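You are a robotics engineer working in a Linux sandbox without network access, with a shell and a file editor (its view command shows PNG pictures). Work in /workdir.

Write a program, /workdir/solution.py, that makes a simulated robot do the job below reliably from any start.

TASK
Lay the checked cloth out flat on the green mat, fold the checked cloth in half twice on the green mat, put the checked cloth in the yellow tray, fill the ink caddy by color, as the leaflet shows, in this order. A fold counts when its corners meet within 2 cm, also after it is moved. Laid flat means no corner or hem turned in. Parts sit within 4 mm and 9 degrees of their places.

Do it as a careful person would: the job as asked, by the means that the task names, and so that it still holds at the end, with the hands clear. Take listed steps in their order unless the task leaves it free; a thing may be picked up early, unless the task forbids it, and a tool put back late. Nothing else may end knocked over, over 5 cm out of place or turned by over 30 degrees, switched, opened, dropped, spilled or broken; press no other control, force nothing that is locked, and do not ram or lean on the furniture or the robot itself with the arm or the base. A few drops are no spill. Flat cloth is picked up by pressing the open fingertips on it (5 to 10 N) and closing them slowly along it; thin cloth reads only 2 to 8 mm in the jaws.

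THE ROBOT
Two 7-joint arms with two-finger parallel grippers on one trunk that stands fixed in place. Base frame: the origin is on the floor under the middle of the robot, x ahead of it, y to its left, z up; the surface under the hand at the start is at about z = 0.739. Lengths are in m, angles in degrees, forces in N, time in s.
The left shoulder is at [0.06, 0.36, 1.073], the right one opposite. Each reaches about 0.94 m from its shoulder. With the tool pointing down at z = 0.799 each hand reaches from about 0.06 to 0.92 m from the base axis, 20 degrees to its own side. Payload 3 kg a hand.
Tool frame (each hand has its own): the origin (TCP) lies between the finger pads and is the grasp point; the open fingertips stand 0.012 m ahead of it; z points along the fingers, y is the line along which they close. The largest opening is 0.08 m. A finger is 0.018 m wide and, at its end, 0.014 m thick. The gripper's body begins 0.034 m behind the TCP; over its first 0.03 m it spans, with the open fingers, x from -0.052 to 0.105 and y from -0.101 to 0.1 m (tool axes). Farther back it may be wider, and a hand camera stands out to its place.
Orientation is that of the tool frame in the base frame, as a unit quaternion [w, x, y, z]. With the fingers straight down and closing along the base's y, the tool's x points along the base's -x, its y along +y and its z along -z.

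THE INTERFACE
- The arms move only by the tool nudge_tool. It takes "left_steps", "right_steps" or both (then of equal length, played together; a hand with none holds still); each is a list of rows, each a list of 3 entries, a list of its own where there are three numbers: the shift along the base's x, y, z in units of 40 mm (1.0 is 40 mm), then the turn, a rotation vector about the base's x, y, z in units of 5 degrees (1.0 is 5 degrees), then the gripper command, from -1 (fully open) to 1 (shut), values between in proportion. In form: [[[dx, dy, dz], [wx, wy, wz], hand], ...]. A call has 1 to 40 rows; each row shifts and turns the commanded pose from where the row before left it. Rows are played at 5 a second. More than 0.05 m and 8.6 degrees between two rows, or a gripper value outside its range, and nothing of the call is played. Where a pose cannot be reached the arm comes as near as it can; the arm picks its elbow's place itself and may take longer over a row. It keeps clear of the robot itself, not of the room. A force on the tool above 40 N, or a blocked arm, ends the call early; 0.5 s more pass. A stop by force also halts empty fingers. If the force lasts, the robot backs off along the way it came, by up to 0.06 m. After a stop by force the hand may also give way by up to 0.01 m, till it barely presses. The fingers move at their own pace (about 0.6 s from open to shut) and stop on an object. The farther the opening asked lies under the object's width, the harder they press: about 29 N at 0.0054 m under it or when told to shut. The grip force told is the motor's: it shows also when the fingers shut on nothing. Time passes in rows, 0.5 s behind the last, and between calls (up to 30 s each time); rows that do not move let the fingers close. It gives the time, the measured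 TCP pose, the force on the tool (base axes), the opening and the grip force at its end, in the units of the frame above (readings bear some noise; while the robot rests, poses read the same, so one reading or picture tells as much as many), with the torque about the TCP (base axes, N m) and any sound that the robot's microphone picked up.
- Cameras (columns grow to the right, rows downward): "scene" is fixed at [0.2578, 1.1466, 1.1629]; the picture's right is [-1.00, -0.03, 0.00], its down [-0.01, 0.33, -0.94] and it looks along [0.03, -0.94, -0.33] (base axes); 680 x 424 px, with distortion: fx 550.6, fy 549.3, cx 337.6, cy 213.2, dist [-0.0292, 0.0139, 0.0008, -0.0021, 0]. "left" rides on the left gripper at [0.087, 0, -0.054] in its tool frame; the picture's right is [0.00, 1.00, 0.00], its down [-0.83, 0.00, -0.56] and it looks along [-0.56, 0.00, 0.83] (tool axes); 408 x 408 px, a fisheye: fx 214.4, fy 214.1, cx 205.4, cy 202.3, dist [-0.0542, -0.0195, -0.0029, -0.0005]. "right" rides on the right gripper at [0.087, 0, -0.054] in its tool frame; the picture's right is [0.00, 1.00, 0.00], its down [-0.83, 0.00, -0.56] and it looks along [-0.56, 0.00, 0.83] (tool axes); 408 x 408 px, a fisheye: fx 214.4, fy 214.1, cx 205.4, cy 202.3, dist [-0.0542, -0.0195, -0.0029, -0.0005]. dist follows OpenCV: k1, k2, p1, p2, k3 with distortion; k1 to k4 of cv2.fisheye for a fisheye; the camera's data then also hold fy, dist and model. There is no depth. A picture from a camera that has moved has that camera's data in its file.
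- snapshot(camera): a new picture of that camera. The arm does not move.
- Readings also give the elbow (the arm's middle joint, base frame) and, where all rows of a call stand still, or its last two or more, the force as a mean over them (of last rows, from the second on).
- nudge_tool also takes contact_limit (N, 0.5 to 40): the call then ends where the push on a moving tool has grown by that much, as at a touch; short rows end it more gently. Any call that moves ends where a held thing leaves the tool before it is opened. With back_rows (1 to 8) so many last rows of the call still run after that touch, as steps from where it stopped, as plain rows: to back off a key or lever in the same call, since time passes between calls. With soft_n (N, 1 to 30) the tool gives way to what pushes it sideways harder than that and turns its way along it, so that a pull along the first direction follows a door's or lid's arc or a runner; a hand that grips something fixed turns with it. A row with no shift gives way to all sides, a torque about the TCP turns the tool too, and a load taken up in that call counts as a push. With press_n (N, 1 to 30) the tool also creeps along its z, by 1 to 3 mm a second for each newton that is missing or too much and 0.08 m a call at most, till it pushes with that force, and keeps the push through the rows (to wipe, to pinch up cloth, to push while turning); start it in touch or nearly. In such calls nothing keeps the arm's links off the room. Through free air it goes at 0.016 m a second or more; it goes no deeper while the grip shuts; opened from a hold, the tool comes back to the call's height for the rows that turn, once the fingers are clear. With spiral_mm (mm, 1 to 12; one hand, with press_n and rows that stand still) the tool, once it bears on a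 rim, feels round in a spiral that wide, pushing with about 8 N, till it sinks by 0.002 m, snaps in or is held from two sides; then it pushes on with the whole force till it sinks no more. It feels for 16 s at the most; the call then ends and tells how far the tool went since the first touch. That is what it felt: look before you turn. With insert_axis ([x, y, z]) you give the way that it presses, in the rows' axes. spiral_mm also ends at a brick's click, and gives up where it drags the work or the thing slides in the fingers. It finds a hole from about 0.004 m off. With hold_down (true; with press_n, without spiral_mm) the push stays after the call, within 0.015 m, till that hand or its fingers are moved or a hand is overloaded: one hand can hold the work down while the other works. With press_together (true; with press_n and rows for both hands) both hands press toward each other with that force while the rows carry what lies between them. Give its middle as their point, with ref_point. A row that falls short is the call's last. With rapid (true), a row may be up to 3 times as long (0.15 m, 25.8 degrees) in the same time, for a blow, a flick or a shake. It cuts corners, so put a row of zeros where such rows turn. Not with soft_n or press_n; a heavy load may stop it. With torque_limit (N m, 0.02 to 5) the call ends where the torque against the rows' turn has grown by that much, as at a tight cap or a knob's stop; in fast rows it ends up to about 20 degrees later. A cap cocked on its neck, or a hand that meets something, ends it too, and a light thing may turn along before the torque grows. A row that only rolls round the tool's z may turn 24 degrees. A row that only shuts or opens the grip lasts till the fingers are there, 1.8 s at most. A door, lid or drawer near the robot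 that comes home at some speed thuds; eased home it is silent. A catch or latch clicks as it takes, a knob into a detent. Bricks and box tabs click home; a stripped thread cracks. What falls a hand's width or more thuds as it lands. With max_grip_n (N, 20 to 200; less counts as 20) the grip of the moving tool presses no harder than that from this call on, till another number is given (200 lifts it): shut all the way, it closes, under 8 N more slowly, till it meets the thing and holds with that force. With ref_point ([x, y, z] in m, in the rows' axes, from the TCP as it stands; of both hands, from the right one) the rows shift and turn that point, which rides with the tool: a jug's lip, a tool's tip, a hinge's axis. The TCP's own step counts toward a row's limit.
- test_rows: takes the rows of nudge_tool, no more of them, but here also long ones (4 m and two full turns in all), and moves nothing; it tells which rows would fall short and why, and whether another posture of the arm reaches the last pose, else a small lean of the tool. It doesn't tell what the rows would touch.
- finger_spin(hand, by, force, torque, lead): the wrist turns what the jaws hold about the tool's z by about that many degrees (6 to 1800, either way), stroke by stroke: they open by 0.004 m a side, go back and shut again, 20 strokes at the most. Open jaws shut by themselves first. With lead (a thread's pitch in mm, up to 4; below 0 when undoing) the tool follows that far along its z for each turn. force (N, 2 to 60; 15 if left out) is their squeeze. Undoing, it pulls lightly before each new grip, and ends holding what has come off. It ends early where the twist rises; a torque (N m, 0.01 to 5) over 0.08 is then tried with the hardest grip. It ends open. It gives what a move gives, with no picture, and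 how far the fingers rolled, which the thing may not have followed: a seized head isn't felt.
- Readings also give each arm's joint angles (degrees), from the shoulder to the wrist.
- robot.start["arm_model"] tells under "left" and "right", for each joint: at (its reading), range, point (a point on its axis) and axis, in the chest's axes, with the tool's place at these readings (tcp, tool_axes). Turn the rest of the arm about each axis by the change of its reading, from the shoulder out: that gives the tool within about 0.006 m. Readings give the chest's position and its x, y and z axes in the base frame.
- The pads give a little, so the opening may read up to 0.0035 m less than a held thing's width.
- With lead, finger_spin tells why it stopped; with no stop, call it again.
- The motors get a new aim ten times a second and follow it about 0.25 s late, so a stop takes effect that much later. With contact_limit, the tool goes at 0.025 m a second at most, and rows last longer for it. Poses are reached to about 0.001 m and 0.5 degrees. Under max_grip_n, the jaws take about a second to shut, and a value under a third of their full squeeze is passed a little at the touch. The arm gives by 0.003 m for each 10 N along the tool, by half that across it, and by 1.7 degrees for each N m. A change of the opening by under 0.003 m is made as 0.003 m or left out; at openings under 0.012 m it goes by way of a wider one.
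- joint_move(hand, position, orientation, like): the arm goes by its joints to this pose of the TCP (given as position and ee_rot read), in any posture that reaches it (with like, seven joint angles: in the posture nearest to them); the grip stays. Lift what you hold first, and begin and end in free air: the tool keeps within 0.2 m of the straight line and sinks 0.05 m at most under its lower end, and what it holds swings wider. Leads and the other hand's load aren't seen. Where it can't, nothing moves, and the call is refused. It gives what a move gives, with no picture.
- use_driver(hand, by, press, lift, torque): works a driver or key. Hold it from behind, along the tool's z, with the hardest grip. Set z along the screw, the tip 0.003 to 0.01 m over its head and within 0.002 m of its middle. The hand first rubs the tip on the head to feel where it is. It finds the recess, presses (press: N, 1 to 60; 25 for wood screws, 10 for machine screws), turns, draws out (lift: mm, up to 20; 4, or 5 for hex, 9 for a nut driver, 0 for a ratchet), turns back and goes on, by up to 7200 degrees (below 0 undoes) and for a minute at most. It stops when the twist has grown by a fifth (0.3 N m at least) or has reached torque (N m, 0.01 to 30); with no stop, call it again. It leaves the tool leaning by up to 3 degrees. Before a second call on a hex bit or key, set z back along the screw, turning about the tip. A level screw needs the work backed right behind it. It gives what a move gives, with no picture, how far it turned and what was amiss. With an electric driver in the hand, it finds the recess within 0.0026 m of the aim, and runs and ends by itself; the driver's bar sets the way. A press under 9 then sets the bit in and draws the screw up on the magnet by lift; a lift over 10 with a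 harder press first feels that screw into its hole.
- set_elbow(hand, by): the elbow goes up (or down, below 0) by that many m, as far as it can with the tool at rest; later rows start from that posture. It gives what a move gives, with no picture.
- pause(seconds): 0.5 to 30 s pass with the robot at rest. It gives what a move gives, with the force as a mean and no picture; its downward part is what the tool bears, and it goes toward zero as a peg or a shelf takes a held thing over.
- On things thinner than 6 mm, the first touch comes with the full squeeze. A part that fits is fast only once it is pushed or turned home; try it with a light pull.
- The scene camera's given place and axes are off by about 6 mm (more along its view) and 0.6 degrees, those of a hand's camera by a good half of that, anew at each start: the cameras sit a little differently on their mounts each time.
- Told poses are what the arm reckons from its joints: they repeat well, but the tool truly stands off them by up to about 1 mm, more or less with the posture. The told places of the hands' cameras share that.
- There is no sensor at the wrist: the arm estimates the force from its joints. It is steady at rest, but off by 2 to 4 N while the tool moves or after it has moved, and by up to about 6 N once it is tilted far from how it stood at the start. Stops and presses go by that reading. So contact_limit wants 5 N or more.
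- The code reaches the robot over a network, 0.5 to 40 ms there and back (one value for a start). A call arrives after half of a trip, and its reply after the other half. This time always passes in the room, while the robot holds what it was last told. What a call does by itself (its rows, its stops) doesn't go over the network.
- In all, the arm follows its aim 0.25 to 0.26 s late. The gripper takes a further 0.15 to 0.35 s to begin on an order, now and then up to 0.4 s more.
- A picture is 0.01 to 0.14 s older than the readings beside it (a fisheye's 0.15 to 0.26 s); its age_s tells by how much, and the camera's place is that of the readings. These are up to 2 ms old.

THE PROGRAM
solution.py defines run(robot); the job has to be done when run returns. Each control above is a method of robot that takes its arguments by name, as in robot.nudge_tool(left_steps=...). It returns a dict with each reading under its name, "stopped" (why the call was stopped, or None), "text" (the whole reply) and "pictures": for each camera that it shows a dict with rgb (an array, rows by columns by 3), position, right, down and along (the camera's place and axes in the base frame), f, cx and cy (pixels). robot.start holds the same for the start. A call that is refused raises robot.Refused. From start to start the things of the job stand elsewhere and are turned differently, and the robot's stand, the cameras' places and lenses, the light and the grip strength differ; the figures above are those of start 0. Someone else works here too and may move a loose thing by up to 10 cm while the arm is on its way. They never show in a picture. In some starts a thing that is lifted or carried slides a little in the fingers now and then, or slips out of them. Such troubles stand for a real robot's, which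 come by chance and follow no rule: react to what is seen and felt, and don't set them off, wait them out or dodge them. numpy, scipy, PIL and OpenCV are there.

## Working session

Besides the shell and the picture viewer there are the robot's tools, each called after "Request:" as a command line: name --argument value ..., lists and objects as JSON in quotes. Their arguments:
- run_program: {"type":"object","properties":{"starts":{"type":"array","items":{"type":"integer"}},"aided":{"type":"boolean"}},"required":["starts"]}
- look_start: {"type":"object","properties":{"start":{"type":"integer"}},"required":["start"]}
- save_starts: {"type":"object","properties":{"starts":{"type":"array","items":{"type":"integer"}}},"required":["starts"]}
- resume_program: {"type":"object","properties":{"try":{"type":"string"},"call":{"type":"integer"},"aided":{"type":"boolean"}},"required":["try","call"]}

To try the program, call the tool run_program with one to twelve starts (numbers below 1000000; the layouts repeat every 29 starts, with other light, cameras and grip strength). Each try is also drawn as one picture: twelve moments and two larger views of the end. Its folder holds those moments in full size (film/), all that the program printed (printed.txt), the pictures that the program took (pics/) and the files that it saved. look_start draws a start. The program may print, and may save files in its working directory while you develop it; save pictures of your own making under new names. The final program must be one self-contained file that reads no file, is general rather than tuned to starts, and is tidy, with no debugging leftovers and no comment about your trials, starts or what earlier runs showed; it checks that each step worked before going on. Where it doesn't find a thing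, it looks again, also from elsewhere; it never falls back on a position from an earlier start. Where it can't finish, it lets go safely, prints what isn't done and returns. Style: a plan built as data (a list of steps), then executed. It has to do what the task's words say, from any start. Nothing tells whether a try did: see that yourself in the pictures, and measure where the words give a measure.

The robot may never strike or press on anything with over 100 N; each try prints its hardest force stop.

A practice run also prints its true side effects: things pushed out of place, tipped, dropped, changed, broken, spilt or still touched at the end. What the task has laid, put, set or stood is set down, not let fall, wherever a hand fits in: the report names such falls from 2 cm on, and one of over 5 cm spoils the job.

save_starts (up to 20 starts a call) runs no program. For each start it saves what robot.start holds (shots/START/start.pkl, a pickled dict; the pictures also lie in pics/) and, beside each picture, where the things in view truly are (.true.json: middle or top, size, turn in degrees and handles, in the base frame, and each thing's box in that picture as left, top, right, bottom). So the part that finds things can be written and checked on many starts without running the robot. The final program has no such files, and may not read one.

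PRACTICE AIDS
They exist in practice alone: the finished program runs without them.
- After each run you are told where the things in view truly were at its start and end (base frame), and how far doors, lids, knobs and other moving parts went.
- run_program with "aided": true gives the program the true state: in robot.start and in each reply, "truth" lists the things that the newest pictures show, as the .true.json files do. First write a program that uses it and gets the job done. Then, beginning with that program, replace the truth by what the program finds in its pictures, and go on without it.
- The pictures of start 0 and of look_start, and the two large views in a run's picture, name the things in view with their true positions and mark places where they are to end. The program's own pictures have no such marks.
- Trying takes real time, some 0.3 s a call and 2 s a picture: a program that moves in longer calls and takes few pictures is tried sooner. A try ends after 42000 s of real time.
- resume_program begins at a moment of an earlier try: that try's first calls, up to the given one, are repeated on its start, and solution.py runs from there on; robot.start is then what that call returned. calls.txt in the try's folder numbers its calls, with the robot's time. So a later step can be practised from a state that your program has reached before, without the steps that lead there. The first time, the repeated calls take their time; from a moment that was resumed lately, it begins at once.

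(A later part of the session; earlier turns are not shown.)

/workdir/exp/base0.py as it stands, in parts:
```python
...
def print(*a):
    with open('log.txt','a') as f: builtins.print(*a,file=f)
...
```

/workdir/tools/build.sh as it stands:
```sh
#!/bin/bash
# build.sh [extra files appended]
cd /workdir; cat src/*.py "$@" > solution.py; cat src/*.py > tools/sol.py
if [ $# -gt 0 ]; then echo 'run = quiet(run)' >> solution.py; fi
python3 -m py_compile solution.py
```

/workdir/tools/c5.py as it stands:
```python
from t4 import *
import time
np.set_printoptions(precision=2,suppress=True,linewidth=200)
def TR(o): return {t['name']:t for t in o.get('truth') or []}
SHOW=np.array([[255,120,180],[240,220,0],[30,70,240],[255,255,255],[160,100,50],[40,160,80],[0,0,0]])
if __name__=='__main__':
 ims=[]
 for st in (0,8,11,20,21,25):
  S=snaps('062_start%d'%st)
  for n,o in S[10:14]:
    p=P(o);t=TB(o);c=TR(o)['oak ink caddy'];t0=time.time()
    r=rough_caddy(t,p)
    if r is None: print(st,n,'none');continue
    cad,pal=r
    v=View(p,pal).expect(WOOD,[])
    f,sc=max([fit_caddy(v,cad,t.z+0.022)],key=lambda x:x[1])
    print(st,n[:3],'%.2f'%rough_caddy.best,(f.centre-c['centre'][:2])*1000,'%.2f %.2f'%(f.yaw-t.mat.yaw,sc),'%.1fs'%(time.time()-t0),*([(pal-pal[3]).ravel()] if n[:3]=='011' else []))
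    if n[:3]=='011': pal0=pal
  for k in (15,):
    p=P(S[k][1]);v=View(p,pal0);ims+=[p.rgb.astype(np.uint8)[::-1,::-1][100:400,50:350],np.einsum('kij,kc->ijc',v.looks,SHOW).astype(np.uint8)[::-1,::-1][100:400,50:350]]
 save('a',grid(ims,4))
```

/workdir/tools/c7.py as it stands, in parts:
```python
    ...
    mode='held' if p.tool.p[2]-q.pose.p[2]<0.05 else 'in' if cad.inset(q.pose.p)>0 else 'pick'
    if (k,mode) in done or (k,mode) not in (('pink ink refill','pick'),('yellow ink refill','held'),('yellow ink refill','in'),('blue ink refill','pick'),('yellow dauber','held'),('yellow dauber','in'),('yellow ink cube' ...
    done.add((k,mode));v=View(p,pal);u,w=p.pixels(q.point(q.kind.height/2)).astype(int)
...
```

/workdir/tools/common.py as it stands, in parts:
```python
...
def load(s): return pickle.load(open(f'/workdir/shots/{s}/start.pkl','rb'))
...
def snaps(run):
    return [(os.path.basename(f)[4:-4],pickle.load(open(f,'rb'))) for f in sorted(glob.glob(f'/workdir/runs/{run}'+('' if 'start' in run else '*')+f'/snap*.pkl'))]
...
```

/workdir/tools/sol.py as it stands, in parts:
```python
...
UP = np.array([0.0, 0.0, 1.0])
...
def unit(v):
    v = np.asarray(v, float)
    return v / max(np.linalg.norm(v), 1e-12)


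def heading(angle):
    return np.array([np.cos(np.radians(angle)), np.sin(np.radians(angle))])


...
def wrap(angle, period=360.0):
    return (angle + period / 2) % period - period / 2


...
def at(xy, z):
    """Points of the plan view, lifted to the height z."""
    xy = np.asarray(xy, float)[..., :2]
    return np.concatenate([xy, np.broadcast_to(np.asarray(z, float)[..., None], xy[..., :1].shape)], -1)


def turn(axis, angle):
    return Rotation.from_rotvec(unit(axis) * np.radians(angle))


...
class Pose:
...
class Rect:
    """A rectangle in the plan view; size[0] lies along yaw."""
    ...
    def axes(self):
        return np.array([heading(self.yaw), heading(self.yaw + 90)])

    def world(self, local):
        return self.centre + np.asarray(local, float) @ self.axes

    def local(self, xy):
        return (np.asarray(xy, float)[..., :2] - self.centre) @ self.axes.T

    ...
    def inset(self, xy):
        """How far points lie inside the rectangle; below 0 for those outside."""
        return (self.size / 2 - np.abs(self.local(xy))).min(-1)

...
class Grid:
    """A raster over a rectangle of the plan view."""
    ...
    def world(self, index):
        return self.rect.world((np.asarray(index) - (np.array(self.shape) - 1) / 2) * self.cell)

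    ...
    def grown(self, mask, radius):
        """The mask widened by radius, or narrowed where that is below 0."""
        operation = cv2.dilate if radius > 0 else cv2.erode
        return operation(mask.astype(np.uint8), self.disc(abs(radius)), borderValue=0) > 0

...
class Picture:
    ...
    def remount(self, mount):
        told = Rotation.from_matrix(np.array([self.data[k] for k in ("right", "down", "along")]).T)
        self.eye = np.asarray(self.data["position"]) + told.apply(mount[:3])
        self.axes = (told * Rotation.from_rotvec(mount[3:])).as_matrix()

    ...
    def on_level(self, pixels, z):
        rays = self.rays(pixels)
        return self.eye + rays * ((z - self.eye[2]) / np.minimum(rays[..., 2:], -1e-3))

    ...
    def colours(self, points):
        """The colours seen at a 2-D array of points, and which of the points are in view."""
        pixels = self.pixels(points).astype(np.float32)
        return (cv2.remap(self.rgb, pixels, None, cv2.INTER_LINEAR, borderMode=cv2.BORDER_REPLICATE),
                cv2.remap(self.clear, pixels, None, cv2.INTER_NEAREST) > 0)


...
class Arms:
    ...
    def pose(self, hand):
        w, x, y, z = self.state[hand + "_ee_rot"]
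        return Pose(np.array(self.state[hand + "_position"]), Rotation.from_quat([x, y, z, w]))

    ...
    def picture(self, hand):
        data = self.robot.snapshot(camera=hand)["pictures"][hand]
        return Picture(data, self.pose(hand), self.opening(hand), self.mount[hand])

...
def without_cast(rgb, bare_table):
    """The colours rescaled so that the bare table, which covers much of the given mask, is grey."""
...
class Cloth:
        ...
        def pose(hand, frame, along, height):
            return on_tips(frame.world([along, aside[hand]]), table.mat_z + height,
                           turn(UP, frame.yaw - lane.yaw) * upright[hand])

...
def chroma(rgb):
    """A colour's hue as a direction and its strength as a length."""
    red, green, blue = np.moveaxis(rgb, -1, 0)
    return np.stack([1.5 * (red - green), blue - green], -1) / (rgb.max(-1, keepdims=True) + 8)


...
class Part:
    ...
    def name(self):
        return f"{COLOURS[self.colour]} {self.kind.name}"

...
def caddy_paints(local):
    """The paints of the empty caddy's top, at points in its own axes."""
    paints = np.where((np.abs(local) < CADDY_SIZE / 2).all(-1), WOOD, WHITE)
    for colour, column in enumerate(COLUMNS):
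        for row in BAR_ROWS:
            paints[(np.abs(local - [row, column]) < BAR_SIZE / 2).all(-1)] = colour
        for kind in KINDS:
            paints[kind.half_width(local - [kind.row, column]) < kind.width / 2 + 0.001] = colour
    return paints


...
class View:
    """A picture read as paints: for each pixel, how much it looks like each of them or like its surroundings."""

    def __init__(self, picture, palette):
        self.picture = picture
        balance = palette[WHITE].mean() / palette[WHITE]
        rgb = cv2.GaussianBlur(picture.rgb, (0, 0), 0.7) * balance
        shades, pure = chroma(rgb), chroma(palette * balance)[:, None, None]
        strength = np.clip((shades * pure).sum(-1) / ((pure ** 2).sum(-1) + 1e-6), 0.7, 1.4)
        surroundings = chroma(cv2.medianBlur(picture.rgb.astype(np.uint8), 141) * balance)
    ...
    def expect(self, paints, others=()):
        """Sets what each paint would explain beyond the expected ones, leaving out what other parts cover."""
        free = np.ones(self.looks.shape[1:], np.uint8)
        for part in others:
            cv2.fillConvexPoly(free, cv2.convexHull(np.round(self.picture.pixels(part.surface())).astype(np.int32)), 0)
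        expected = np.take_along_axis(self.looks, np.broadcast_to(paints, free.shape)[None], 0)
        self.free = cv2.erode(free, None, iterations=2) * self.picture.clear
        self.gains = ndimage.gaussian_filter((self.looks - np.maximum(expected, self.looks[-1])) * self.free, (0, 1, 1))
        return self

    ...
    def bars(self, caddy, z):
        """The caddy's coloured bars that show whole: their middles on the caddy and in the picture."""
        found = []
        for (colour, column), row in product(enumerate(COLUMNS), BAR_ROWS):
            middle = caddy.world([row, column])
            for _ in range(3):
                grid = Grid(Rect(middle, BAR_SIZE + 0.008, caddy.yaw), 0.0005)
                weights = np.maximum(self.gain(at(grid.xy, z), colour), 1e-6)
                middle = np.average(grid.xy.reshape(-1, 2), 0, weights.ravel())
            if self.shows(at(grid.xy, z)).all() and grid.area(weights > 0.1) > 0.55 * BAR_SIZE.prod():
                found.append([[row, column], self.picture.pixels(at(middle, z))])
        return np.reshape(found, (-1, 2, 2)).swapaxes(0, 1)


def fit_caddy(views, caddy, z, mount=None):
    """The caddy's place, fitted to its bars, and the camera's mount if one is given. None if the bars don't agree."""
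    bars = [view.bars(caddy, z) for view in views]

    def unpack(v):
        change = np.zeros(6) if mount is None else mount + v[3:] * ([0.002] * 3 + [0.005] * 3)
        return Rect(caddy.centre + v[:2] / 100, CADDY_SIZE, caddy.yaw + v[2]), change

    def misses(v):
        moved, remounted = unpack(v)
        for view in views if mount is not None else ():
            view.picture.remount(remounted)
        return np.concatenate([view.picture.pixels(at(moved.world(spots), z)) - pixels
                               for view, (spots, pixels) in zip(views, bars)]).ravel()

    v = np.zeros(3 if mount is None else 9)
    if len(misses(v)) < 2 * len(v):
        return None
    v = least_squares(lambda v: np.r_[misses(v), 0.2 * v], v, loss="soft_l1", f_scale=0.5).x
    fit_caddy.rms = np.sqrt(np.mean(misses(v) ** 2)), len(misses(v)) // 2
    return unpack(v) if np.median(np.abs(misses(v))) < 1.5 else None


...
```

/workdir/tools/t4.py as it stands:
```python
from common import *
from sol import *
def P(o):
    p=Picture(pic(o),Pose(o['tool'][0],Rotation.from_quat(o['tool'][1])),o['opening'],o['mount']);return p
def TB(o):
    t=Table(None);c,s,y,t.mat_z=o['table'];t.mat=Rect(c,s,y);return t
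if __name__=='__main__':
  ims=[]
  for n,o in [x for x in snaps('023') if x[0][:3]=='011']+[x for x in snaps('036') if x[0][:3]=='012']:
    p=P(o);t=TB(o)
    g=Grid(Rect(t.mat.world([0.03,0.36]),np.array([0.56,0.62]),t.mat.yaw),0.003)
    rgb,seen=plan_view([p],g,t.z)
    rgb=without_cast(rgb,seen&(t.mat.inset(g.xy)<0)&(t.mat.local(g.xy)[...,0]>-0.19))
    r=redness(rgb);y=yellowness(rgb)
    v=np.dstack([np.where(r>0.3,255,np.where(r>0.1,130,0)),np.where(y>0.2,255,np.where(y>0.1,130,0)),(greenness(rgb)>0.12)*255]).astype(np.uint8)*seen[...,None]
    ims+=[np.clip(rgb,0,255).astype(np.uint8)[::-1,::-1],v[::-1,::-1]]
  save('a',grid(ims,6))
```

View /workdir/v/a.png

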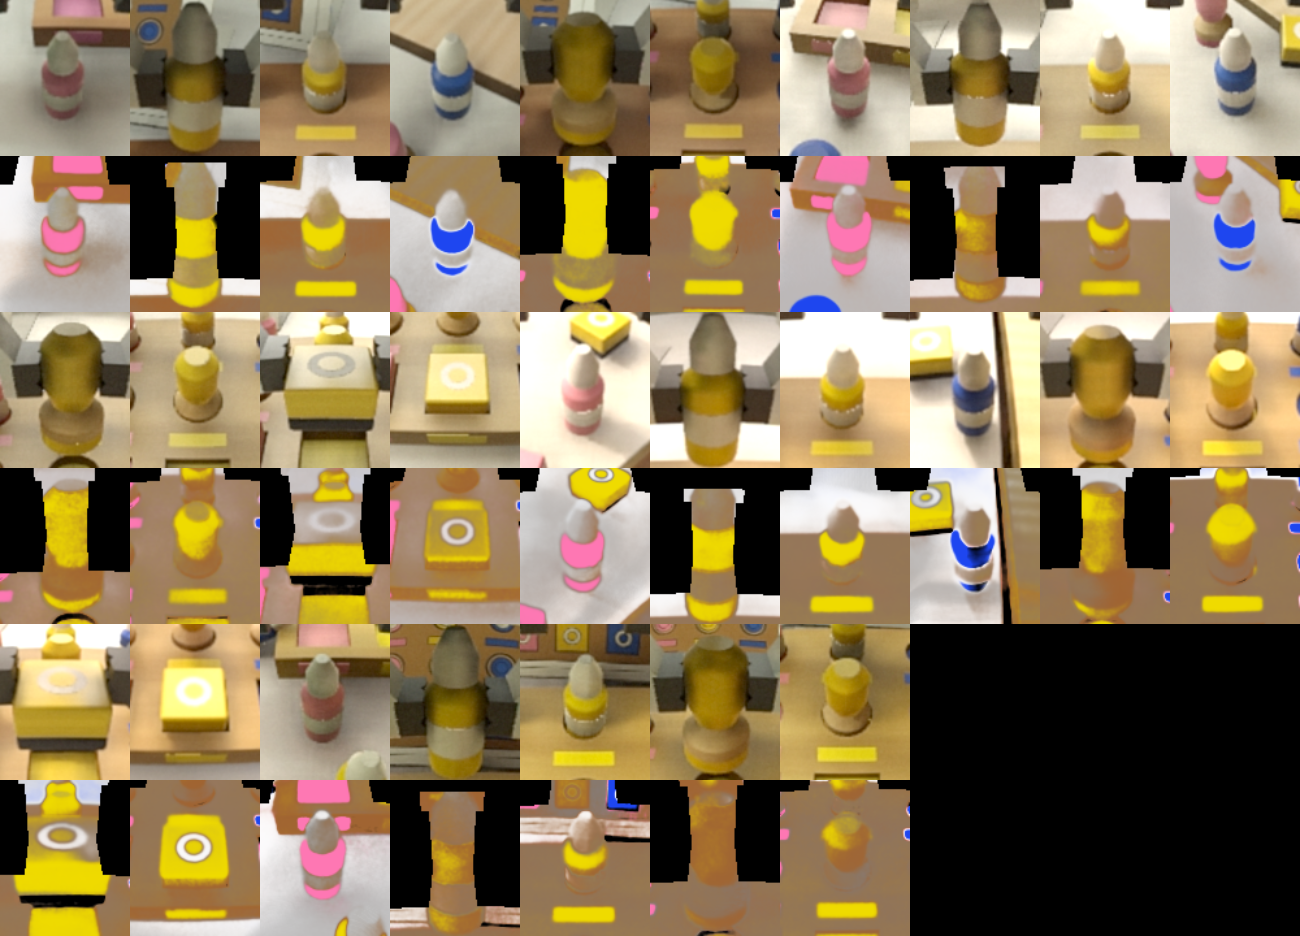

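```bash
cd /workdir && cat > src/70_parts.py <<'E'


# ---------------------------------------------------------------- seeing the caddy and its parts

COLOURS = ("pink", "yellow", "blue")
WHITE, WOOD, GREEN, DARK, OWN, AIR = range(3, 9)
USUAL_PAINTS = np.array([[200, 125, 150], [180, 150, 30], [40, 60, 130], [160, 160, 160], [135, 100, 68],
                         [55, 110, 75]], np.float32)
CADDY_SIZE = np.array([0.158, 0.17])
CADDY_HEIGHT = 0.022
POCKET_DEPTH = 0.009
COLUMNS = (0.054, 0.0, -0.054)
BAR_ROWS = (0.0305, -0.0225)
BAR_SIZE = np.array([0.008, 0.032])


class Kind:
    """A part's shape about its middle. The profile runs from the foot up: height, half width, paint up to there."""

    def __init__(self, name, row, grip, profile, square=False):
        self.name, self.row, self.square = name, row, square
        levels, self.halves, paints = np.array(profile).T
        self.height, self.width = levels[-1], 2 * self.halves.max()
        self.levels, self.grip, self.paints = levels - self.height / 2, grip - self.height / 2, paints.astype(int)
        around = heading(np.arange(0, 360, 22.5)).T
        around /= self.half_width(around)[:, None]
        self.surface = np.concatenate([at(around * self.width_at(level) / 2, level)
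                                       for level in np.linspace(self.levels[0], self.levels[-1], 8)])
        self.radius = np.linalg.norm(self.surface, axis=1).max()

    def width_at(self, level):
        return 2 * np.interp(level, self.levels, self.halves, 0, 0)

    def half_width(self, local):
        x, y = local[..., 0], local[..., 1]
        return np.maximum(np.abs(x), np.abs(y)) if self.square else np.hypot(x, y)

    def contains(self, local):
        return self.half_width(local) < self.width_at(local[..., 2]) / 2

    def paint_at(self, local):
        paints = self.paints[np.clip(np.searchsorted(self.levels, local[..., 2]), 0, len(self.levels) - 1)]
        if self.square:
            paints[(local[..., 2] > 0) & (np.abs(np.hypot(local[..., 0], local[..., 1]) - 0.0068) < 0.002)] = WHITE
        return np.where(self.contains(local), paints, AIR)

    def rest_height(self, r):
        return -r.apply(self.surface)[:, 2].min()

    def standing(self):
        return [turn(UP, yaw) for yaw in range(0, 90 if self.square else 1, 15)]

    def fallen(self):
        tilts = {90: 360, 180: 90} if self.square else {62: 360, 92: 360}
        return [turn(UP, yaw) * turn([0, 1, 0], tilt) for tilt, period in tilts.items() for yaw in range(0, period, 20)]


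REFILL = Kind("refill", row=0.054, grip=0.031, profile=[
    (0, 0.011, OWN), (0.011, 0.011, OWN), (0.026, 0.011, WHITE), (0.035, 0.011, OWN), (0.040, 0.007, OWN),
    (0.050, 0.007, WHITE), (0.060, 0.003, WHITE)])
DAUBER = Kind("dauber", row=0.004, grip=0.038, profile=[
    (0, 0.014, OWN), (0.007, 0.014, OWN), (0.014, 0.014, WOOD), (0.020, 0.0075, WOOD), (0.036, 0.011, OWN),
    (0.046, 0.011, OWN), (0.052, 0.006, OWN)])
CUBE = Kind("cube", row=-0.051, grip=0.025, square=True, profile=[
    (0, 0.0165, DARK), (0.006, 0.0165, DARK), (0.021, 0.0165, OWN)])
KINDS = (REFILL, DAUBER, CUBE)


@dataclass(eq=False)
class Part:
    """The pose is that of the part's middle; None while its place is unknown."""
    kind: Kind
    colour: int
    pose: Pose = None

    @property
    def name(self):
        return f"{COLOURS[self.colour]} {self.kind.name}"

    @property
    def pocket(self):
        return np.array([self.kind.row, COLUMNS[self.colour]])

    @property
    def axis(self):
        return self.pose.r.apply(UP)

    @property
    def tilt(self):
        return np.degrees(np.arccos(np.clip(self.axis[2], -1, 1)))

    def surface(self):
        return self.pose.p + self.pose.r.apply(self.kind.surface)


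def chroma(rgb):
    """A colour's hue as a direction and its strength as a length."""
    red, green, blue = np.moveaxis(rgb, -1, 0)
    return np.stack([1.5 * (red - green), blue - green], -1) / (rgb.max(-1, keepdims=True) + 8)


def edge_field(image, faint):
    """Each pixel's edge as a vector at twice its angle, which comes near length 1 well above the faint slope."""
    down, right = np.gradient(image.astype(np.float32), axis=(0, 1))
    doubled = np.stack([(down ** 2 - right ** 2).sum(-1), 2 * (down * right).sum(-1)], -1)
    return doubled / ((down ** 2 + right ** 2).sum(-1, keepdims=True) + np.float32(faint ** 2))


def caddy_paints(local):
    """The paints of the empty caddy's top, at points in its own axes."""
    paints = np.where((np.abs(local) < CADDY_SIZE / 2).all(-1), WOOD, WHITE)
    for colour, column in enumerate(COLUMNS):
        for row in BAR_ROWS:
            paints[(np.abs(local - [row, column]) < BAR_SIZE / 2).all(-1)] = colour
        for kind in KINDS:
            paints[kind.half_width(local - [kind.row, column]) < kind.width / 2 + 0.001] = colour
    return paints


def rough_caddy(table, picture):
    """The caddy's place from its pattern, and the colours that the paints have in this light; None if it isn't seen."""
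    grid = Grid(Rect(picture.eye[:2], np.full(2, 0.6), table.mat.yaw), 0.003)
    rgb, seen = picture.colours(at(grid.xy, table.z + CADDY_HEIGHT))
    shades = chroma(without_cast(rgb, seen))
    shades[~seen] = 0
    best, caddy = 0.55, None
    for yaw in table.mat.yaw + np.arange(-180, 180, 3):
        patch = Grid(Rect(np.zeros(2), np.full(2, 0.201), table.mat.yaw - yaw), grid.cell)
        match = cv2.matchTemplate(shades, chroma(USUAL_PAINTS)[caddy_paints(patch.xy)], cv2.TM_CCOEFF_NORMED)
        if match.max() > best:
            corner = np.array(np.unravel_index(match.argmax(), match.shape))
            best, caddy = match.max(), Rect(grid.world(corner + (patch.shape[0] - 1) / 2), CADDY_SIZE, yaw)
    if caddy is None:
        return None
    paints = caddy_paints(caddy.local(grid.xy))
    near = seen & (caddy.inset(grid.xy) > -0.03) & (table.mat.inset(grid.xy) < -0.005)
    samples = [rgb[grid.grown(near & (paints == paint), -0.003)] for paint in range(GREEN)]
    if min(map(len, samples)) < 20:
        return None
    palette = np.array([np.median(sample, 0) for sample in samples])
    return caddy, np.vstack([palette, USUAL_PAINTS[GREEN] * palette[WHITE] / USUAL_PAINTS[WHITE]])


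class View:
    """A picture read as paints: for each pixel, how much it looks like each of them or like its surroundings."""

    def __init__(self, picture, palette):
        self.picture = picture
        balance = palette[WHITE].mean() / palette[WHITE]
        rgb = cv2.GaussianBlur(picture.rgb, (0, 0), 0.7) * balance
        self.tones = np.log(rgb + 20)
        shades, pure = chroma(rgb), chroma(palette * balance)[:, None, None]
        strength = np.clip((shades * pure).sum(-1) / ((pure ** 2).sum(-1) + 1e-6), 0.75, 1.4)
        surroundings = chroma(cv2.medianBlur(picture.rgb.astype(np.uint8), 141) * balance)
        distances = ((shades - np.concatenate([strength[..., None] * pure, surroundings[None]])) ** 2).sum(-1)
        dark = np.clip(2.5 - 12 * rgb.max(-1) / np.percentile(rgb[picture.clear > 0], 85), 0, 1)
        *looks, self.plain = np.exp((distances.min(0) - distances) / 0.025) * (1 - dark)
        self.looks = np.array([*looks, dark], np.float32)
        self.free = self.gains = None

    def expect(self, paints, others=()):
        """Sets what each paint would explain beyond the expected ones, leaving out what other parts cover."""
        free = np.ones(self.plain.shape, np.uint8)
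        for part in others:
            cv2.fillConvexPoly(free, cv2.convexHull(np.round(self.picture.pixels(part.surface())).astype(np.int32)), 0)
        self.free = cv2.erode(free, None, iterations=2) * self.picture.clear
        expected = np.take_along_axis(self.looks, np.broadcast_to(paints, free.shape)[None], 0)[0]
        self.gains = (self.looks - np.maximum(expected, self.plain)) * self.free
        self.gains[WHITE] = 0
        return self

    def expect_bare(self, table, caddy, others=()):
        pixels = np.stack(np.indices(self.plain.shape)[::-1], -1)
        paints = caddy_paints(caddy.local(self.picture.on_level(pixels, table.z + CADDY_HEIGHT)))
        ground = self.picture.on_level(pixels, table.z)
        paints[(paints == WHITE) & (caddy.inset(ground) > 0)] = WOOD
        paints[(paints == WHITE) & (table.mat.inset(ground) > 0)] = GREEN
        return self.expect(paints, others)

    def read(self, image, points):
        return cv2.remap(image.astype(np.float32), self.picture.pixels(points).astype(np.float32), None, cv2.INTER_LINEAR)

    def blots(self, colour, z):
        """The spots of the level z where this colour shows and is not expected."""
        found = ndimage.binary_opening(self.gains[colour] > 0.4)
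        count, _, stats, middles = cv2.connectedComponentsWithStats(found.astype(np.uint8))
        spots = self.picture.on_level(middles[1:][stats[1:, cv2.CC_STAT_AREA] > 40], z)
        return spots[np.linalg.norm(spots - self.picture.eye, axis=1) < 1.7 * (self.picture.eye[2] - z), :2]

    def bars(self, caddy, z):
        """The caddy's coloured bars that show whole: their middles on the caddy and in the picture."""
        found = []
        for (colour, column), row in product(enumerate(COLUMNS), BAR_ROWS):
            middle = caddy.world([row, column])
            for _ in range(4):
                grid = Grid(Rect(middle, BAR_SIZE + 0.007, caddy.yaw), 0.0005)
                weights = np.maximum(self.read(self.gains[colour], at(grid.xy, z)), 1e-6)
                middle = np.average(grid.xy.reshape(-1, 2), 0, weights.ravel())
            if self.read(self.free, at(grid.xy, z)).min() > 0.5 and grid.area(weights > 0.1) > 0.55 * BAR_SIZE.prod():
                found.append([[row, column], self.picture.pixels(at(middle, z))])
        return np.reshape(found, (-1, 2, 2)).swapaxes(0, 1)


class Window:
    """A small square of a view about a point, in which a part's drawing is tried at many places at once."""

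    def __init__(self, view, centre, half, cell):
        self.eye, self.centre, self.cell = view.picture.eye, centre, cell
        self.along = unit(centre - self.eye)
        across = unit(np.cross(self.along, view.picture.axes[:, 1]))
        self.axes = np.array([across, np.cross(self.along, across)])
        points = self.points(half)
        self.free = view.read(view.free, points)
        self.gains = [view.read(gain, points) for gain in view.gains]
        self.blur = max(0.7, np.linalg.norm(centre - self.eye) / view.picture.focal[0] / cell)
        self.edges = edge_field(view.read(view.tones, points), 0.05 / self.blur) * self.free[..., None]

    def points(self, half):
        steps = np.arange(-round(half / self.cell), round(half / self.cell) + 1) * self.cell
        return self.centre + np.stack(np.meshgrid(steps, steps, indexing="ij"), -1) @ self.axes

    def drawing(self, kind, r):
        """The paints that the part would show at the window's centre."""
        points = self.points(kind.radius + 0.003)
        rays = (points - self.eye) / np.linalg.norm(self.centre - self.eye) @ r.as_matrix()
        points = (points - self.centre) @ r.as_matrix()
        depths = np.full(points.shape[:2] + (1,), kind.radius)
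        for depth in np.arange(kind.radius, -kind.radius, -self.cell):
            depths[kind.contains(points + depth * rays)] = depth
        return kind.paint_at(points + depths * rays)

    def evidence(self, part, r, middles):
        """For each place of the part's middle: painted area borne out and in view, outline borne out and in view."""
        paints = self.drawing(part.kind, r)
        masks = {paint: (paints == paint).astype(np.float32) for paint in (OWN, WOOD, DARK, WHITE, AIR)}
        lines = edge_field(cv2.GaussianBlur(np.dstack(list(masks.values())), (0, 0), self.blur), 1 / self.blur)

        def tried(image, pattern):
            return cv2.matchTemplate(image, pattern, cv2.TM_CCORR) * self.cell ** 2

        painted = sum(tried(self.gains[part.colour if paint == OWN else paint], masks[paint]) for paint in (OWN, WOOD, DARK))
        totals = [painted, tried(self.free, masks[OWN] + masks[WOOD] + masks[DARK]),
                  tried(self.edges, lines), tried(self.free, np.linalg.norm(lines, axis=-1))]
        rays = middles - self.eye
        shifts = rays * ((self.centre - self.eye) @ self.along / (rays @ self.along))[:, None] @ self.axes.T
        index = shifts / self.cell + (len(painted) - 1) / 2
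        return np.array([ndimage.map_coordinates(total, index.T, order=1, mode="nearest") for total in totals])


@dataclass
class Match:
    """How well a pose explains the pictures: the painted area borne out, and the shares of paint and of outline."""
    pose: Pose
    area: float
    paint: float
    outline: float

    @property
    def score(self):
        return 0.3 * self.paint + self.outline


def best_match(views, part, turns, xy, floor, reach, cell):
    """The best of the part's poses that rest on the floor within reach of xy, turned in one of the given ways."""
    spots = Grid(Rect(xy, np.full(2, 2 * reach), 0.0), 0.7 * cell).xy.reshape(-1, 2)
    centre = at(xy, floor + part.kind.rest_height(turns[0]))
    windows = [Window(view, centre, part.kind.radius + 1.5 * reach + 0.008, cell) for view in views]
    windows = [window for window in windows if window.free.mean() > 0.1] or windows[:1]
    matches = []
    for r in turns:
        middles = at(spots, floor + part.kind.rest_height(r))
        area, shown, outline, drawn = sum(window.evidence(part, r, middles) for window in windows)
        tries = Match(None, area, area / (shown + 5e-5), outline / (drawn + 5e-6))
        k = tries.score.argmax()
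        matches.append(Match(Pose(middles[k], r), area[k], tries.paint[k], tries.outline[k]))
    return max(matches, key=lambda match: match.score)


def fit_caddy(views, caddy, z, mount=None):
    """The caddy's place, fitted to its bars, and the camera's mount if one is given. None if the bars don't agree."""
    bars = [view.bars(caddy, z) for view in views]

    def unpack(v):
        return Rect(caddy.centre + v[:2] / 100, CADDY_SIZE, caddy.yaw + 3 * v[2]), v[3:] * MOUNT_SPREAD[:len(v) - 3]

    def misses(v):
        moved, remounted = unpack(v)
        for view in views if mount is not None else ():
            view.picture.remount(remounted)
        return np.concatenate([view.picture.pixels(at(moved.world(spots), z)) - pixels
                               for view, (spots, pixels) in zip(views, bars)]).ravel()

    v = np.zeros(3 if mount is None else 9)
    if len(misses(v)) < 2 * len(v):
        return None
    v = least_squares(lambda v: np.r_[misses(v), 0.7 * v], v, loss="soft_l1", f_scale=1.0).x
    fit_caddy.rms = np.sqrt(np.mean(misses(v) ** 2)), len(misses(v)) // 2
    return unpack(v) if np.median(np.abs(misses(v))) < 1.5 else None
MOUNT_SPREAD = np.array([0.0025] * 3 + [0.004] * 3)
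E
tools/build.sh; cd tools; cat > c6.py <<'E'
from c5 import *
import sys
KN={'ink refill':REFILL,'dauber':DAUBER,'ink cube':CUBE}
def tparts(T):
  out={}
  for n,t in T.items():
    c,_,k=n.partition(' ')
    if k in KN and c in COLOURS and t['tilt']<8: out[n]=Part(KN[k],COLOURS.index(c),Pose(np.array(t['centre']),turn(UP,t['yaw'])))
  return out
def calib(S):
  t=TB(S[10][1]);ps=[P(o) for n,o in S[10:16]];cad,pal=rough_caddy(t,ps[0]);ps+=[P(o) for n,o in S[16:] if o['opening']>0.024]
  vs=[View(p,pal).expect(WOOD) for p in ps];m0=S[10][1]['mount']
  cad,m=fit_caddy(vs,cad,t.z+0.022,m0)
  return t,cad,pal,m,m0
if __name__=='__main__':
 for st in map(int,sys.argv[1:]):
  S=snaps('062_start%d'%st);t,cad,pal,m,m0=calib(S)
  print(st,(cad.centre-TR(S[10][1])['oak ink caddy']['centre'][:2])*1000,np.array(fit_caddy.rms),m0*1000,m*1000)
  E={'cad':[],'pick':[],'held':[],'in':[]};t0=time.time();keep=[]
  for n,o in S[16:]:
    o['mount']=m;p=P(o);T=TR(o);parts=tparts(T);v=View(p,pal)
    if 'oak ink caddy' in T and cad.inset(p.tool.p)>0:
      r=fit_caddy([v.expect(WOOD,parts.values())],cad,t.z+0.022)
      if r: cad=r[0];E['cad'].append(np.r_[(cad.centre-T['oak ink caddy']['centre'][:2])*1000,fit_caddy.rms])
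    if not parts: continue
    k=min(parts,key=lambda k:np.linalg.norm((parts[k].pose.p-p.tool.p)[:2]));q=parts[k]
    if np.linalg.norm((q.pose.p-p.tool.p)[:2])>0.006: continue
    foot=q.pose.p[2]-q.kind.height/2
    mode='held' if p.tool.p[2]-foot<0.05 else 'in' if cad.inset(q.pose.p)>0 else 'pick'
    if mode=='held' and foot<t.z+0.04: continue
    foot={'held':p.tool.p[2]-{REFILL:0.033,DAUBER:0.04,CUBE:0.026}[q.kind],'in':t.z+0.013,'pick':t.z}[mode]
    v.expect_bare(t,cad,[x for x in parts.values() if x is not q and mode!='held'])
    M=best_match([v],q,[q.pose.r],q.pose.p[:2],foot,0.006,0.0005)
    d=p.tool.r.inv().apply(M.pose.p-q.pose.p)*1000
    E[mode].append('%s%s(%.1f,%.1f|%.1f,%.2f)'%(k[0],q.kind.name[0],d[0],d[1],M.paint,M.outline))
    keep.append((mode,q.kind.name,q.colour,q.pose.r,Window(v,M.pose.p,q.kind.radius+0.008,0.0005)))
  pickle.dump(keep,open('/tmp/win%d.pkl'%st,'wb'))
  c=np.array(E['cad']);print(' caddy n',len(c),c.mean(0),c.std(0),'%.0fs'%(time.time()-t0));[print(' '+k,*E[k]) for k in ('pick','held','in')]
E
export OMP_NUM_THREADS=1; python3 c6.py 0 8 11 >/tmp/o1 2>&1 & python3 c6.py 20 21 25 > /tmp/o2 2>&1; wait; cat /tmp/o1 /tmp/o2
```

```text
0 [1.35 0.2 ] [ 1.47 79.  ] [-1.9   2.64 -0.16 -7.26 -4.61 -4.37] [ -0.6    3.43  -0.4   -3.93 -10.8    0.54]
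 caddy n 7 [1.23 0.24 0.24 4.29] [0.31 0.24 0.08 1.03] 5s
 pick pr(-1.2,0.9|0.7,0.63) yr(-0.9,0.5|0.8,0.62) br(-0.8,1.0|0.5,0.65) pd(-0.2,0.5|0.8,0.72) yd(0.6,1.4|0.8,0.71) bd(-1.2,1.6|0.6,0.76) pc(-3.2,0.9|0.7,0.58)
 held pr(-3.0,0.2|0.7,0.54) yr(-1.9,0.5|0.7,0.62) br(-1.9,0.5|0.5,0.66) pd(0.2,0.5|0.4,0.47) yd(-0.9,0.2|0.4,0.57) bd(-0.9,-0.5|0.3,0.65)
 in pr(-1.9,0.9|0.1,0.49) yr(-3.0,0.2|0.2,0.51) br(-1.9,0.5|0.1,0.65) pd(-1.2,0.2|0.2,0.48) yd(-2.6,0.5|0.0,0.59) bd(-2.3,0.2|0.2,0.61)
8 [ 0.32 -0.81] [  2.13 108.  ] [-4.16  1.37  1.43 -0.35  0.96 10.86] [-0.85 -0.08  2.16 -4.04 -6.43  7.67]
 caddy n 9 [ 0.93 -0.61  0.24  4.11] [0.68 0.38 0.09 0.99] 6s
 pick pr(-0.6,-0.6|0.8,0.58) yr(-0.2,-0.2|0.8,0.70) br(0.0,-0.2|0.5,0.66) pd(1.2,-0.5|0.9,0.66) yd(1.2,-0.1|0.8,0.65) bd(2.7,-0.8|0.7,0.74) pc(-1.6,1.2|0.8,0.68) yc(-1.8,1.4|0.5,0.62) bc(0.6,0.4|0.6,0.73)
 held pr(-1.9,-0.2|0.8,0.53) yr(-1.9,-0.6|0.7,0.63) br(-0.2,0.2|0.5,0.66) pd(0.2,0.2|0.6,0.47) yd(-0.9,-0.2|0.5,0.53) bd(-0.5,0.2|0.4,0.56) pc(-3.3,0.4|0.2,0.56) yc(-2.3,0.4|-0.0,0.61) bc(-2.6,-0.3|0.3,0.56)
 in pr(-1.2,-0.6|0.3,0.50) yr(-1.2,-1.3|0.1,0.47) br(-1.2,0.1|0.1,0.58) pd(-1.2,-0.6|0.3,0.50) yd(-0.5,0.5|0.3,0.57) bd(0.2,-0.2|0.2,0.58) pc(-1.9,0.5|0.1,0.51) yc(-1.6,-0.6|-0.1,0.63) bc(-1.9,0.1|0.1,0.68)
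11 [0.1  0.28] [  2.21 111.  ] [-3.49  1.7   0.57  5.14  2.16 10.87] [-1.2  -0.54 -1.52  0.88 -2.23  3.52]
 caddy n 10 [ 1.   -0.08  0.36  4.2 ] [0.61 0.36 0.21 0.98] 6s
 pick pr(-0.4,-1.0|0.8,0.57) yr(-1.5,-0.4|0.7,0.68) br(-1.3,0.9|0.5,0.66) pd(0.2,-0.5|0.9,0.66) yd(-1.2,0.5|0.8,0.53) bd(-0.5,-0.5|0.7,0.78) pc(-1.1,0.6|0.8,0.65) yc(-1.2,-0.5|0.8,0.77) bc(-0.8,-0.4|0.7,0.66)
 held pr(-3.0,-0.9|0.8,0.60) yr(-0.9,-0.2|0.3,0.63) br(-2.6,-0.9|0.5,0.67) pd(-1.6,-0.2|0.6,0.53) yd(-2.6,-0.5|0.5,0.61) bd(-0.5,-0.5|0.4,0.62) pc(-0.9,-0.2|0.4,0.53) yc(-1.6,-0.9|-0.0,0.56) bc(-3.3,-0.9|0.3,0.48)
 in pr(-1.2,0.2|0.3,0.38) yr(-1.6,-1.2|-0.0,0.49) br(-1.9,-1.2|0.1,0.51) pd(-2.3,-0.5|0.3,0.49) yd(-0.5,-0.2|0.3,0.53) bd(-0.5,-0.5|0.3,0.55) pc(-0.5,0.2|0.1,0.52) yc(0.2,-0.5|-0.2,0.60) bc(-0.5,-0.5|-0.0,0.65)
20 [ 0.68 -0.34] [  2.32 109.  ] [  1.66  -0.48   3.27 -10.42   3.21  -1.55] [ 1.16  0.54  3.27 -7.98  2.39 -0.97]
 caddy n 10 [ 1.32 -0.27  0.29  3.9 ] [0.34 0.37 0.21 1.04] 7s
 pick pr(-1.2,-0.2|0.7,0.52) yr(-0.5,0.1|0.7,0.68) br(-0.1,-0.5|0.2,0.61) pd(0.6,-1.2|0.8,0.68) yd(1.2,-0.5|0.8,0.66) bd(-0.5,-0.6|0.7,0.74) pc(-0.3,-0.5|0.7,0.64) yc(-1.1,-0.7|0.7,0.73) bc(-1.2,-0.2|0.7,0.79)
 held pr(-2.6,-0.0|0.7,0.57) yr(-4.0,-0.4|0.7,0.68) br(-3.0,-0.4|0.4,0.67) pd(-2.6,-0.3|0.6,0.53) yd(0.2,-0.2|0.2,0.59) bd(-1.6,-0.3|0.4,0.64) pc(-1.6,0.1|0.5,0.48) yc(-1.6,0.1|0.2,0.55) bc(0.2,-0.2|0.5,0.57)
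 in pr(-1.2,0.1|0.1,0.44) yr(-1.9,0.0|0.1,0.51) br(0.1,0.5|-0.0,0.57) pd(-0.5,-0.6|0.1,0.48) yd(-1.6,0.4|0.2,0.56) bd(-1.9,-0.3|0.2,0.57) pc(-0.2,-0.2|0.1,0.61) yc(-0.8,-0.9|-0.0,0.64) bc(-0.8,-0.6|0.0,0.65)
21 [ 0.6  -0.39] [  2.54 105.  ] [ 5.64  0.98  3.17  6.63 -4.44 -8.44] [ 3.36 -2.07  2.7  -3.48  6.9  -9.6 ]
 caddy n 8 [0.54 0.27 0.42 3.88] [0.63 0.36 0.1  0.78] 7s
 pick pr(-0.8,0.1|0.8,0.61) yr(-0.6,0.5|0.8,0.67) br(-1.5,0.7|0.5,0.69) pd(1.2,0.3|0.9,0.66) yd(1.0,-0.1|0.8,0.66) bd(0.1,0.9|0.7,0.73) pc(-0.6,0.8|0.8,0.67) yc(0.7,-0.2|0.8,0.75) bc(0.6,0.7|0.8,0.76)
 held pr(-4.5,0.4|0.8,0.55) yr(-4.4,-0.3|0.7,0.59) br(-5.1,-0.4|0.5,0.69) pd(0.2,-0.2|0.6,0.48) yd(0.5,0.2|0.5,0.55) bd(-0.9,0.1|0.5,0.66) pc(-1.7,0.7|0.3,0.52) yc(-0.9,0.4|0.1,0.57) bc(-1.9,-0.0|0.4,0.53)
 in pr(0.9,1.0|0.3,0.49) yr(-0.1,-0.2|0.1,0.54) br(-1.1,0.7|0.2,0.58) pd(0.5,0.2|0.2,0.50) yd(-0.2,0.5|0.2,0.58) bd(1.2,-0.1|0.2,0.57) pc(0.9,-0.1|0.1,0.59) yc(0.1,0.5|-0.1,0.65) bc(-0.6,0.8|0.0,0.66)
25 [0.39 0.11] [ 1.17 61.  ] [-0.43  3.96  5.94  5.67  5.81 10.42] [1.06 3.51 1.78 4.02 5.2  2.15]
 caddy n 10 [ 1.09 -0.09  0.27  4.3 ] [0.38 0.38 0.1  0.9 ] 3s
 pick pr(-1.4,2.0|0.8,0.59) yr(0.3,0.0|0.6,0.74) yd(0.7,1.9|0.7,0.72) bd(0.1,0.5|0.6,0.77)
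 held pr(-3.6,1.1|0.8,0.52) yr(-2.9,1.1|0.2,0.61) yd(-0.8,0.6|-0.1,0.53)
 in pr(-1.9,-0.1|0.3,0.52) yr(-1.2,0.6|-0.0,0.58) yd(-1.6,-0.8|-0.2,0.60)
```

```bash
cd /workdir/tools; cat > c8.py <<'E'
from c6 import *
W=[w for s in (0,8,11,20,21) for w in pickle.load(open('/tmp/win%d.pkl'%s,'rb'))]
def mk(name,v):
  v=np.array(v)/1000
  if name=='refill': return Kind(name,0,0,[(0,.011,OWN),(v[0],.011,OWN),(v[1],.011,WHITE),(v[2],.011,OWN),(v[3],v[4],OWN),(v[5],v[4],WHITE),(.06,v[6],WHITE)])
  if name=='dauber': return Kind(name,0,0,[(0,.014,OWN),(v[0],.014,OWN),(v[1],.014,WOOD),(v[2],v[3],WOOD),(v[4],.011,OWN),(v[5],.011,OWN),(.052,v[6],OWN)])
  return Kind(name,0,0,[(0,v[0],DARK),(v[1],v[0],DARK),(v[1]+1e-5,.0165,OWN),(v[2],.0165,OWN),(.021,v[3],OWN)],True)
V0={'refill':[11,26,35,40,7,50,3],'dauber':[7,14,20,7.5,36,46,6],'cube':[16.5,6,20,16]}
for name in sys.argv[1:]:
  ws=[w for w in W if w[1]==name][::3 if name!='cube' else 2];ws=[w for i,w in enumerate([w for w in W if w[1]==name]) if (i+i//3)%3==0]
  def sc(v,show=False):
    k=mk(name,v);out=[]
    for mode,_,c,r,w in ws:
      m=at(Grid(Rect(w.centre[:2],np.full(2,0.007),0),0.00035).xy.reshape(-1,2),w.centre[2]);e=w.evidence(Part(k,c),r,m);s=e[2]/e[3];out.append(s.max())
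    return np.mean(out)
  v=np.array(V0[name],float);b=sc(v);print(name,len(ws),b)
  for it in range(3):
    for i in range(len(v)):
      for d in (1,-1):
        u=v.copy();u[i]+=d*(1 if it<2 else 0.5);s=sc(u)
        if s>b: v,b=u,s;break
    print(v,b,flush=True)
E
export OMP_NUM_THREADS=1; python3 c8.py refill >/tmp/o1 2>&1 & python3 c8.py dauber cube > /tmp/o2 2>&1; wait; cat /tmp/o1 /tmp/o2
```

```text
refill 15 0.671675
[11. 26. 34. 39.  7. 49.  3.] 0.6768863
[11. 26. 33. 39.  7. 49.  3.] 0.67717355
[11.  26.  33.5 39.   7.  49.5  2.5] 0.6788545
dauber 15 0.6968798
[ 6.  13.  19.   8.5 35.  45.   6. ] 0.73511904
[ 6.  12.  19.   8.5 34.  45.   6. ] 0.7384544
[ 6.5 11.5 19.   8.5 33.5 45.   6. ] 0.7411928
cube 13 0.72051805
[15.5  7.  19.  15. ] 0.75518864
[15.5  7.  18.  15. ] 0.75564766
[16.   7.  17.5 15. ] 0.75644296
```

```bash
cd /workdir && python3 - <<'E'
s=open('src/70_parts.py').read()
i=s.index('REFILL = Kind');j=s.index('KINDS = ')
s=s[:i]+'''REFILL = Kind("refill", row=0.054, grip=0.029, profile=[
    (0, 0.011, OWN), (0.011, 0.011, OWN), (0.026, 0.011, WHITE), (0.0335, 0.011, OWN), (0.039, 0.007, OWN),
    (0.0495, 0.007, WHITE), (0.060, 0.0025, WHITE)])
DAUBER = Kind("dauber", row=0.004, grip=0.038, profile=[
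    (0, 0.014, OWN), (0.0065, 0.014, OWN), (0.0115, 0.014, WOOD), (0.019, 0.0085, WOOD), (0.0335, 0.011, OWN),
    (0.045, 0.011, OWN), (0.052, 0.006, OWN)])
CUBE = Kind("cube", row=-0.051, grip=0.0245, square=True, profile=[
    (0, 0.016, DARK), (0.007, 0.0165, DARK), (0.018, 0.0165, OWN), (0.021, 0.015, OWN)])
'''+s[j:]
i=s.index('\n    def bars(self');j=s.index('\n\nclass Window')
s=s[:i]+'''
    def fit_caddy(self, caddy, z):
        """The caddy's place near the given one, and the share of its top's edges that the picture bears out."""
        grid = Grid(Rect(caddy.centre, CADDY_SIZE + 0.022, caddy.yaw), 0.0005)
        free = self.read(self.free, at(grid.xy, z))
        edges = edge_field(self.read(self.tones, at(grid.xy, z)), 0.08) * free[..., None]
        fits = []
        for swing in np.arange(-3, 3.1, 0.5):
            paints = caddy_paints(Grid(Rect(np.zeros(2), CADDY_SIZE + 0.008, -swing), grid.cell).xy)
            lines = edge_field(cv2.GaussianBlur((paints == WOOD) * 1.0, (0, 0), 1.5)[..., None], 0.6)
            shares = cv2.matchTemplate(edges, lines, cv2.TM_CCORR)
            shares /= cv2.matchTemplate(free, np.linalg.norm(lines, axis=-1), cv2.TM_CCORR) + 50
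            peak = ndimage.center_of_mass(np.exp((shares - shares.max()) / 0.02))
            shift = (peak - (np.array(shares.shape) - 1) / 2) * grid.cell
            fits.append((Rect(caddy.world(shift), CADDY_SIZE, caddy.yaw + swing), shares.max()))
        return max(fits, key=lambda fit: fit[1])
'''+s[j:]
s=s[:s.index('\n\ndef fit_caddy(views')]
open('src/70_parts.py','w').write(s)
E
tools/build.sh; cd tools; cat > c9.py <<'E'
from c6 import *
for st in map(int,sys.argv[1:]):
  S=snaps('062_start%d'%st);t=TB(S[10][1]);cad,pal=rough_caddy(t,P(S[10][1]));out=[];t0=time.time()
  for n,o in S[10:]:
    p=P(o);T=TR(o);parts=tparts(T)
    if 'oak ink caddy' in T and (cad.inset(p.tool.p)>0 or n<'015'):
      v=View(p,pal).expect(WOOD,parts.values());r,s=v.fit_caddy(cad,t.z+0.022)
      d=(r.centre-T['oak ink caddy']['centre'][:2])*1000;out.append('(%.1f,%.1f,%.1f|%.2f)'%(*d,wrap(r.yaw-T['oak ink caddy']['yaw'],90),s))
  print(st,*out,'%.0fs'%(time.time()-t0),[round(float(v.fit_caddy(Rect(cad.centre+d,CADDY_SIZE,cad.yaw),t.z+0.022)[1]),2) for d in ([0.02,0],[0,0.02],[0,0.054],[0.05,0],[0.03,0.03])])
E
export OMP_NUM_THREADS=1; python3 c9.py 0 8 11 >/tmp/o1 2>&1 & python3 c9.py 20 21 25 > /tmp/o2 2>&1; wait; cat /tmp/o1 /tmp/o2
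```

```text
0 (0.9,-0.7,0.5|0.48) (1.0,0.3,0.5|0.63) (2.0,0.2,0.5|0.60) (1.2,-1.1,0.5|0.63) (1.0,-0.3,0.5|0.64) (0.9,0.1,0.5|0.62) (0.9,-0.0,0.5|0.61) (1.4,-0.6,0.5|0.65) (0.5,-0.7,0.5|0.61) (0.4,-0.4,0.5|0.59) (0.5,0.4,0.5|0.61) (0.7,0.4,0.5|0.58) (0.5,0.2,0.5|0.64) (0.7,0.3,0.5|0.60) (0.3,-0.2,0.5|0.58) (0.4,-0.5,0.5|0.55) 9s [0.2, 0.24, 0.23, 0.2, 0.02]
8 (0.3,-1.2,0.1|0.47) (-0.6,-3.1,0.1|0.53) (2.7,-0.3,0.1|0.57) (1.1,-3.2,0.1|0.57) (0.9,-2.8,0.1|0.62) (1.0,-3.1,0.1|0.58) (1.4,-2.6,0.1|0.58) (1.4,-3.0,0.1|0.53) (1.2,-2.1,-0.4|0.55) (1.1,-1.7,0.1|0.50) (0.3,-2.8,0.1|0.57) (0.9,-3.1,0.1|0.54) (0.4,-2.0,0.1|0.56) (0.4,-1.8,0.1|0.56) (1.1,-2.3,0.1|0.50) (1.0,-2.6,0.1|0.49) (0.4,-2.4,0.1|0.43) (2.2,-3.7,0.1|0.53) (2.4,-4.3,0.1|0.48) (1.7,-2.7,0.1|0.48) (2.3,-3.6,0.1|0.48) (2.8,-3.8,0.1|0.48) (2.4,-3.4,-0.9|0.45) (3.0,-2.0,-0.4|0.41) (3.5,-2.2,-0.9|0.30) (2.9,-2.5,-0.4|0.32) (2.5,-2.6,-0.9|0.45) (-0.2,-2.0,-0.9|0.54) 16s [0.2, 0.2, 0.24, 0.22, 0.04]
11 (2.3,-0.7,-0.7|0.47) (0.4,-2.7,-0.7|0.59) (1.7,2.4,-0.7|0.56) (2.8,-0.9,-0.7|0.60) (2.3,-0.9,-0.7|0.55) (2.0,-0.5,-0.7|0.49) (2.8,-1.0,-0.7|0.59) (2.9,-1.3,-0.7|0.59) (3.6,-1.1,-0.7|0.57) (4.2,-1.4,-0.7|0.56) (3.8,-1.7,-0.7|0.55) (2.8,-1.5,-0.7|0.51) (2.5,-1.4,-0.7|0.50) (3.4,-1.9,-0.7|0.58) (3.5,-2.0,-0.7|0.59) (2.8,-1.5,-0.7|0.54) (3.5,-2.2,-0.7|0.54) (3.9,-2.3,-0.7|0.53) (3.6,-2.3,-0.7|0.50) (2.1,-2.0,-1.2|0.51) (1.5,-1.2,-1.2|0.44) (2.6,-2.2,-0.7|0.53) (2.7,-2.1,-1.2|0.52) (2.6,-2.1,-1.2|0.49) (3.9,-3.1,-1.2|0.51) (3.6,-3.2,-1.2|0.37) (3.4,-3.0,-1.2|0.44) (2.3,-0.9,-1.2|0.47) (1.0,-2.8,-1.2|0.54) 17s [0.18, 0.22, 0.25, 0.21, 0.0]
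20 (0.1,0.4,-0.2|0.53) (1.5,-0.5,-0.2|0.66) (1.5,-0.1,-0.2|0.66) (0.0,0.4,-0.2|0.58) (0.9,0.2,-0.2|0.68) (0.1,0.5,-0.2|0.64) (0.0,0.3,-0.2|0.68) (0.4,0.2,-0.2|0.66) (0.3,0.4,-0.2|0.66) (-0.1,0.5,-0.2|0.62) (0.3,0.3,-0.2|0.64) (0.1,0.6,-0.2|0.62) (0.5,1.1,0.3|0.60) (0.2,0.7,0.3|0.65) (0.1,1.0,0.3|0.61) (0.3,0.8,0.3|0.63) (0.1,0.8,0.3|0.57) (-0.1,1.3,0.3|0.63) (-0.0,1.3,0.3|0.57) (-0.1,1.1,0.3|0.64) (-0.0,1.0,0.3|0.59) (-0.7,0.7,-0.2|0.55) (0.1,0.8,0.3|0.48) (0.7,1.0,0.3|0.45) (2.3,0.2,0.3|0.50) 14s [0.19, 0.2, 0.22, 0.18, 0.04]
21 (0.7,0.9,-0.2|0.48) (2.6,-0.9,-0.2|0.58) (0.1,1.0,-0.2|0.60) (2.9,1.1,-0.2|0.52) (2.4,0.6,-0.2|0.62) (1.2,0.9,-0.7|0.62) (2.4,1.3,-0.2|0.60) (3.2,1.2,-0.2|0.53) (0.8,1.7,-0.2|0.64) (1.4,2.2,-0.2|0.61) (2.3,2.4,-0.2|0.49) (2.0,2.0,-0.2|0.58) (2.3,1.3,-0.2|0.60) (2.4,1.4,-0.2|0.55) (1.2,0.6,-0.2|0.57) (1.8,0.8,-0.2|0.59) (2.0,0.8,-0.2|0.60) (1.5,0.9,-0.2|0.55) (1.6,1.3,-0.2|0.56) (1.9,1.8,-0.2|0.56) (0.9,1.3,-0.2|0.53) (2.0,1.1,-0.2|0.59) (2.5,0.9,0.3|0.47) (1.2,0.9,-0.2|0.56) (1.4,1.1,-0.2|0.62) (2.5,1.7,0.3|0.59) (1.6,1.1,-0.2|0.57) (1.5,0.6,-0.2|0.55) (2.1,1.1,-0.2|0.43) (2.3,1.3,-0.2|0.46) (0.2,0.3,0.3|0.40) (2.7,0.3,0.3|0.49) 18s [0.21, 0.13, 0.15, 0.18, 0.05]
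25 (2.3,-0.4,-0.7|0.47) (0.6,-0.9,-0.7|0.34) (2.1,2.5,-1.2|0.34) (2.2,-0.7,-0.7|0.40) (2.2,0.6,-1.2|0.43) (2.3,0.1,-0.7|0.54) (2.5,0.0,-1.2|0.37) (2.5,-0.3,-0.7|0.34) (3.1,-1.1,-0.2|0.45) (1.8,0.4,-0.2|0.39) (2.0,0.1,-0.2|0.44) (2.4,-1.1,-0.2|0.43) (2.3,-0.8,-0.2|0.41) (1.8,-1.6,-0.2|0.52) 9s [0.12, 0.17, 0.25, 0.23, -0.02]
```

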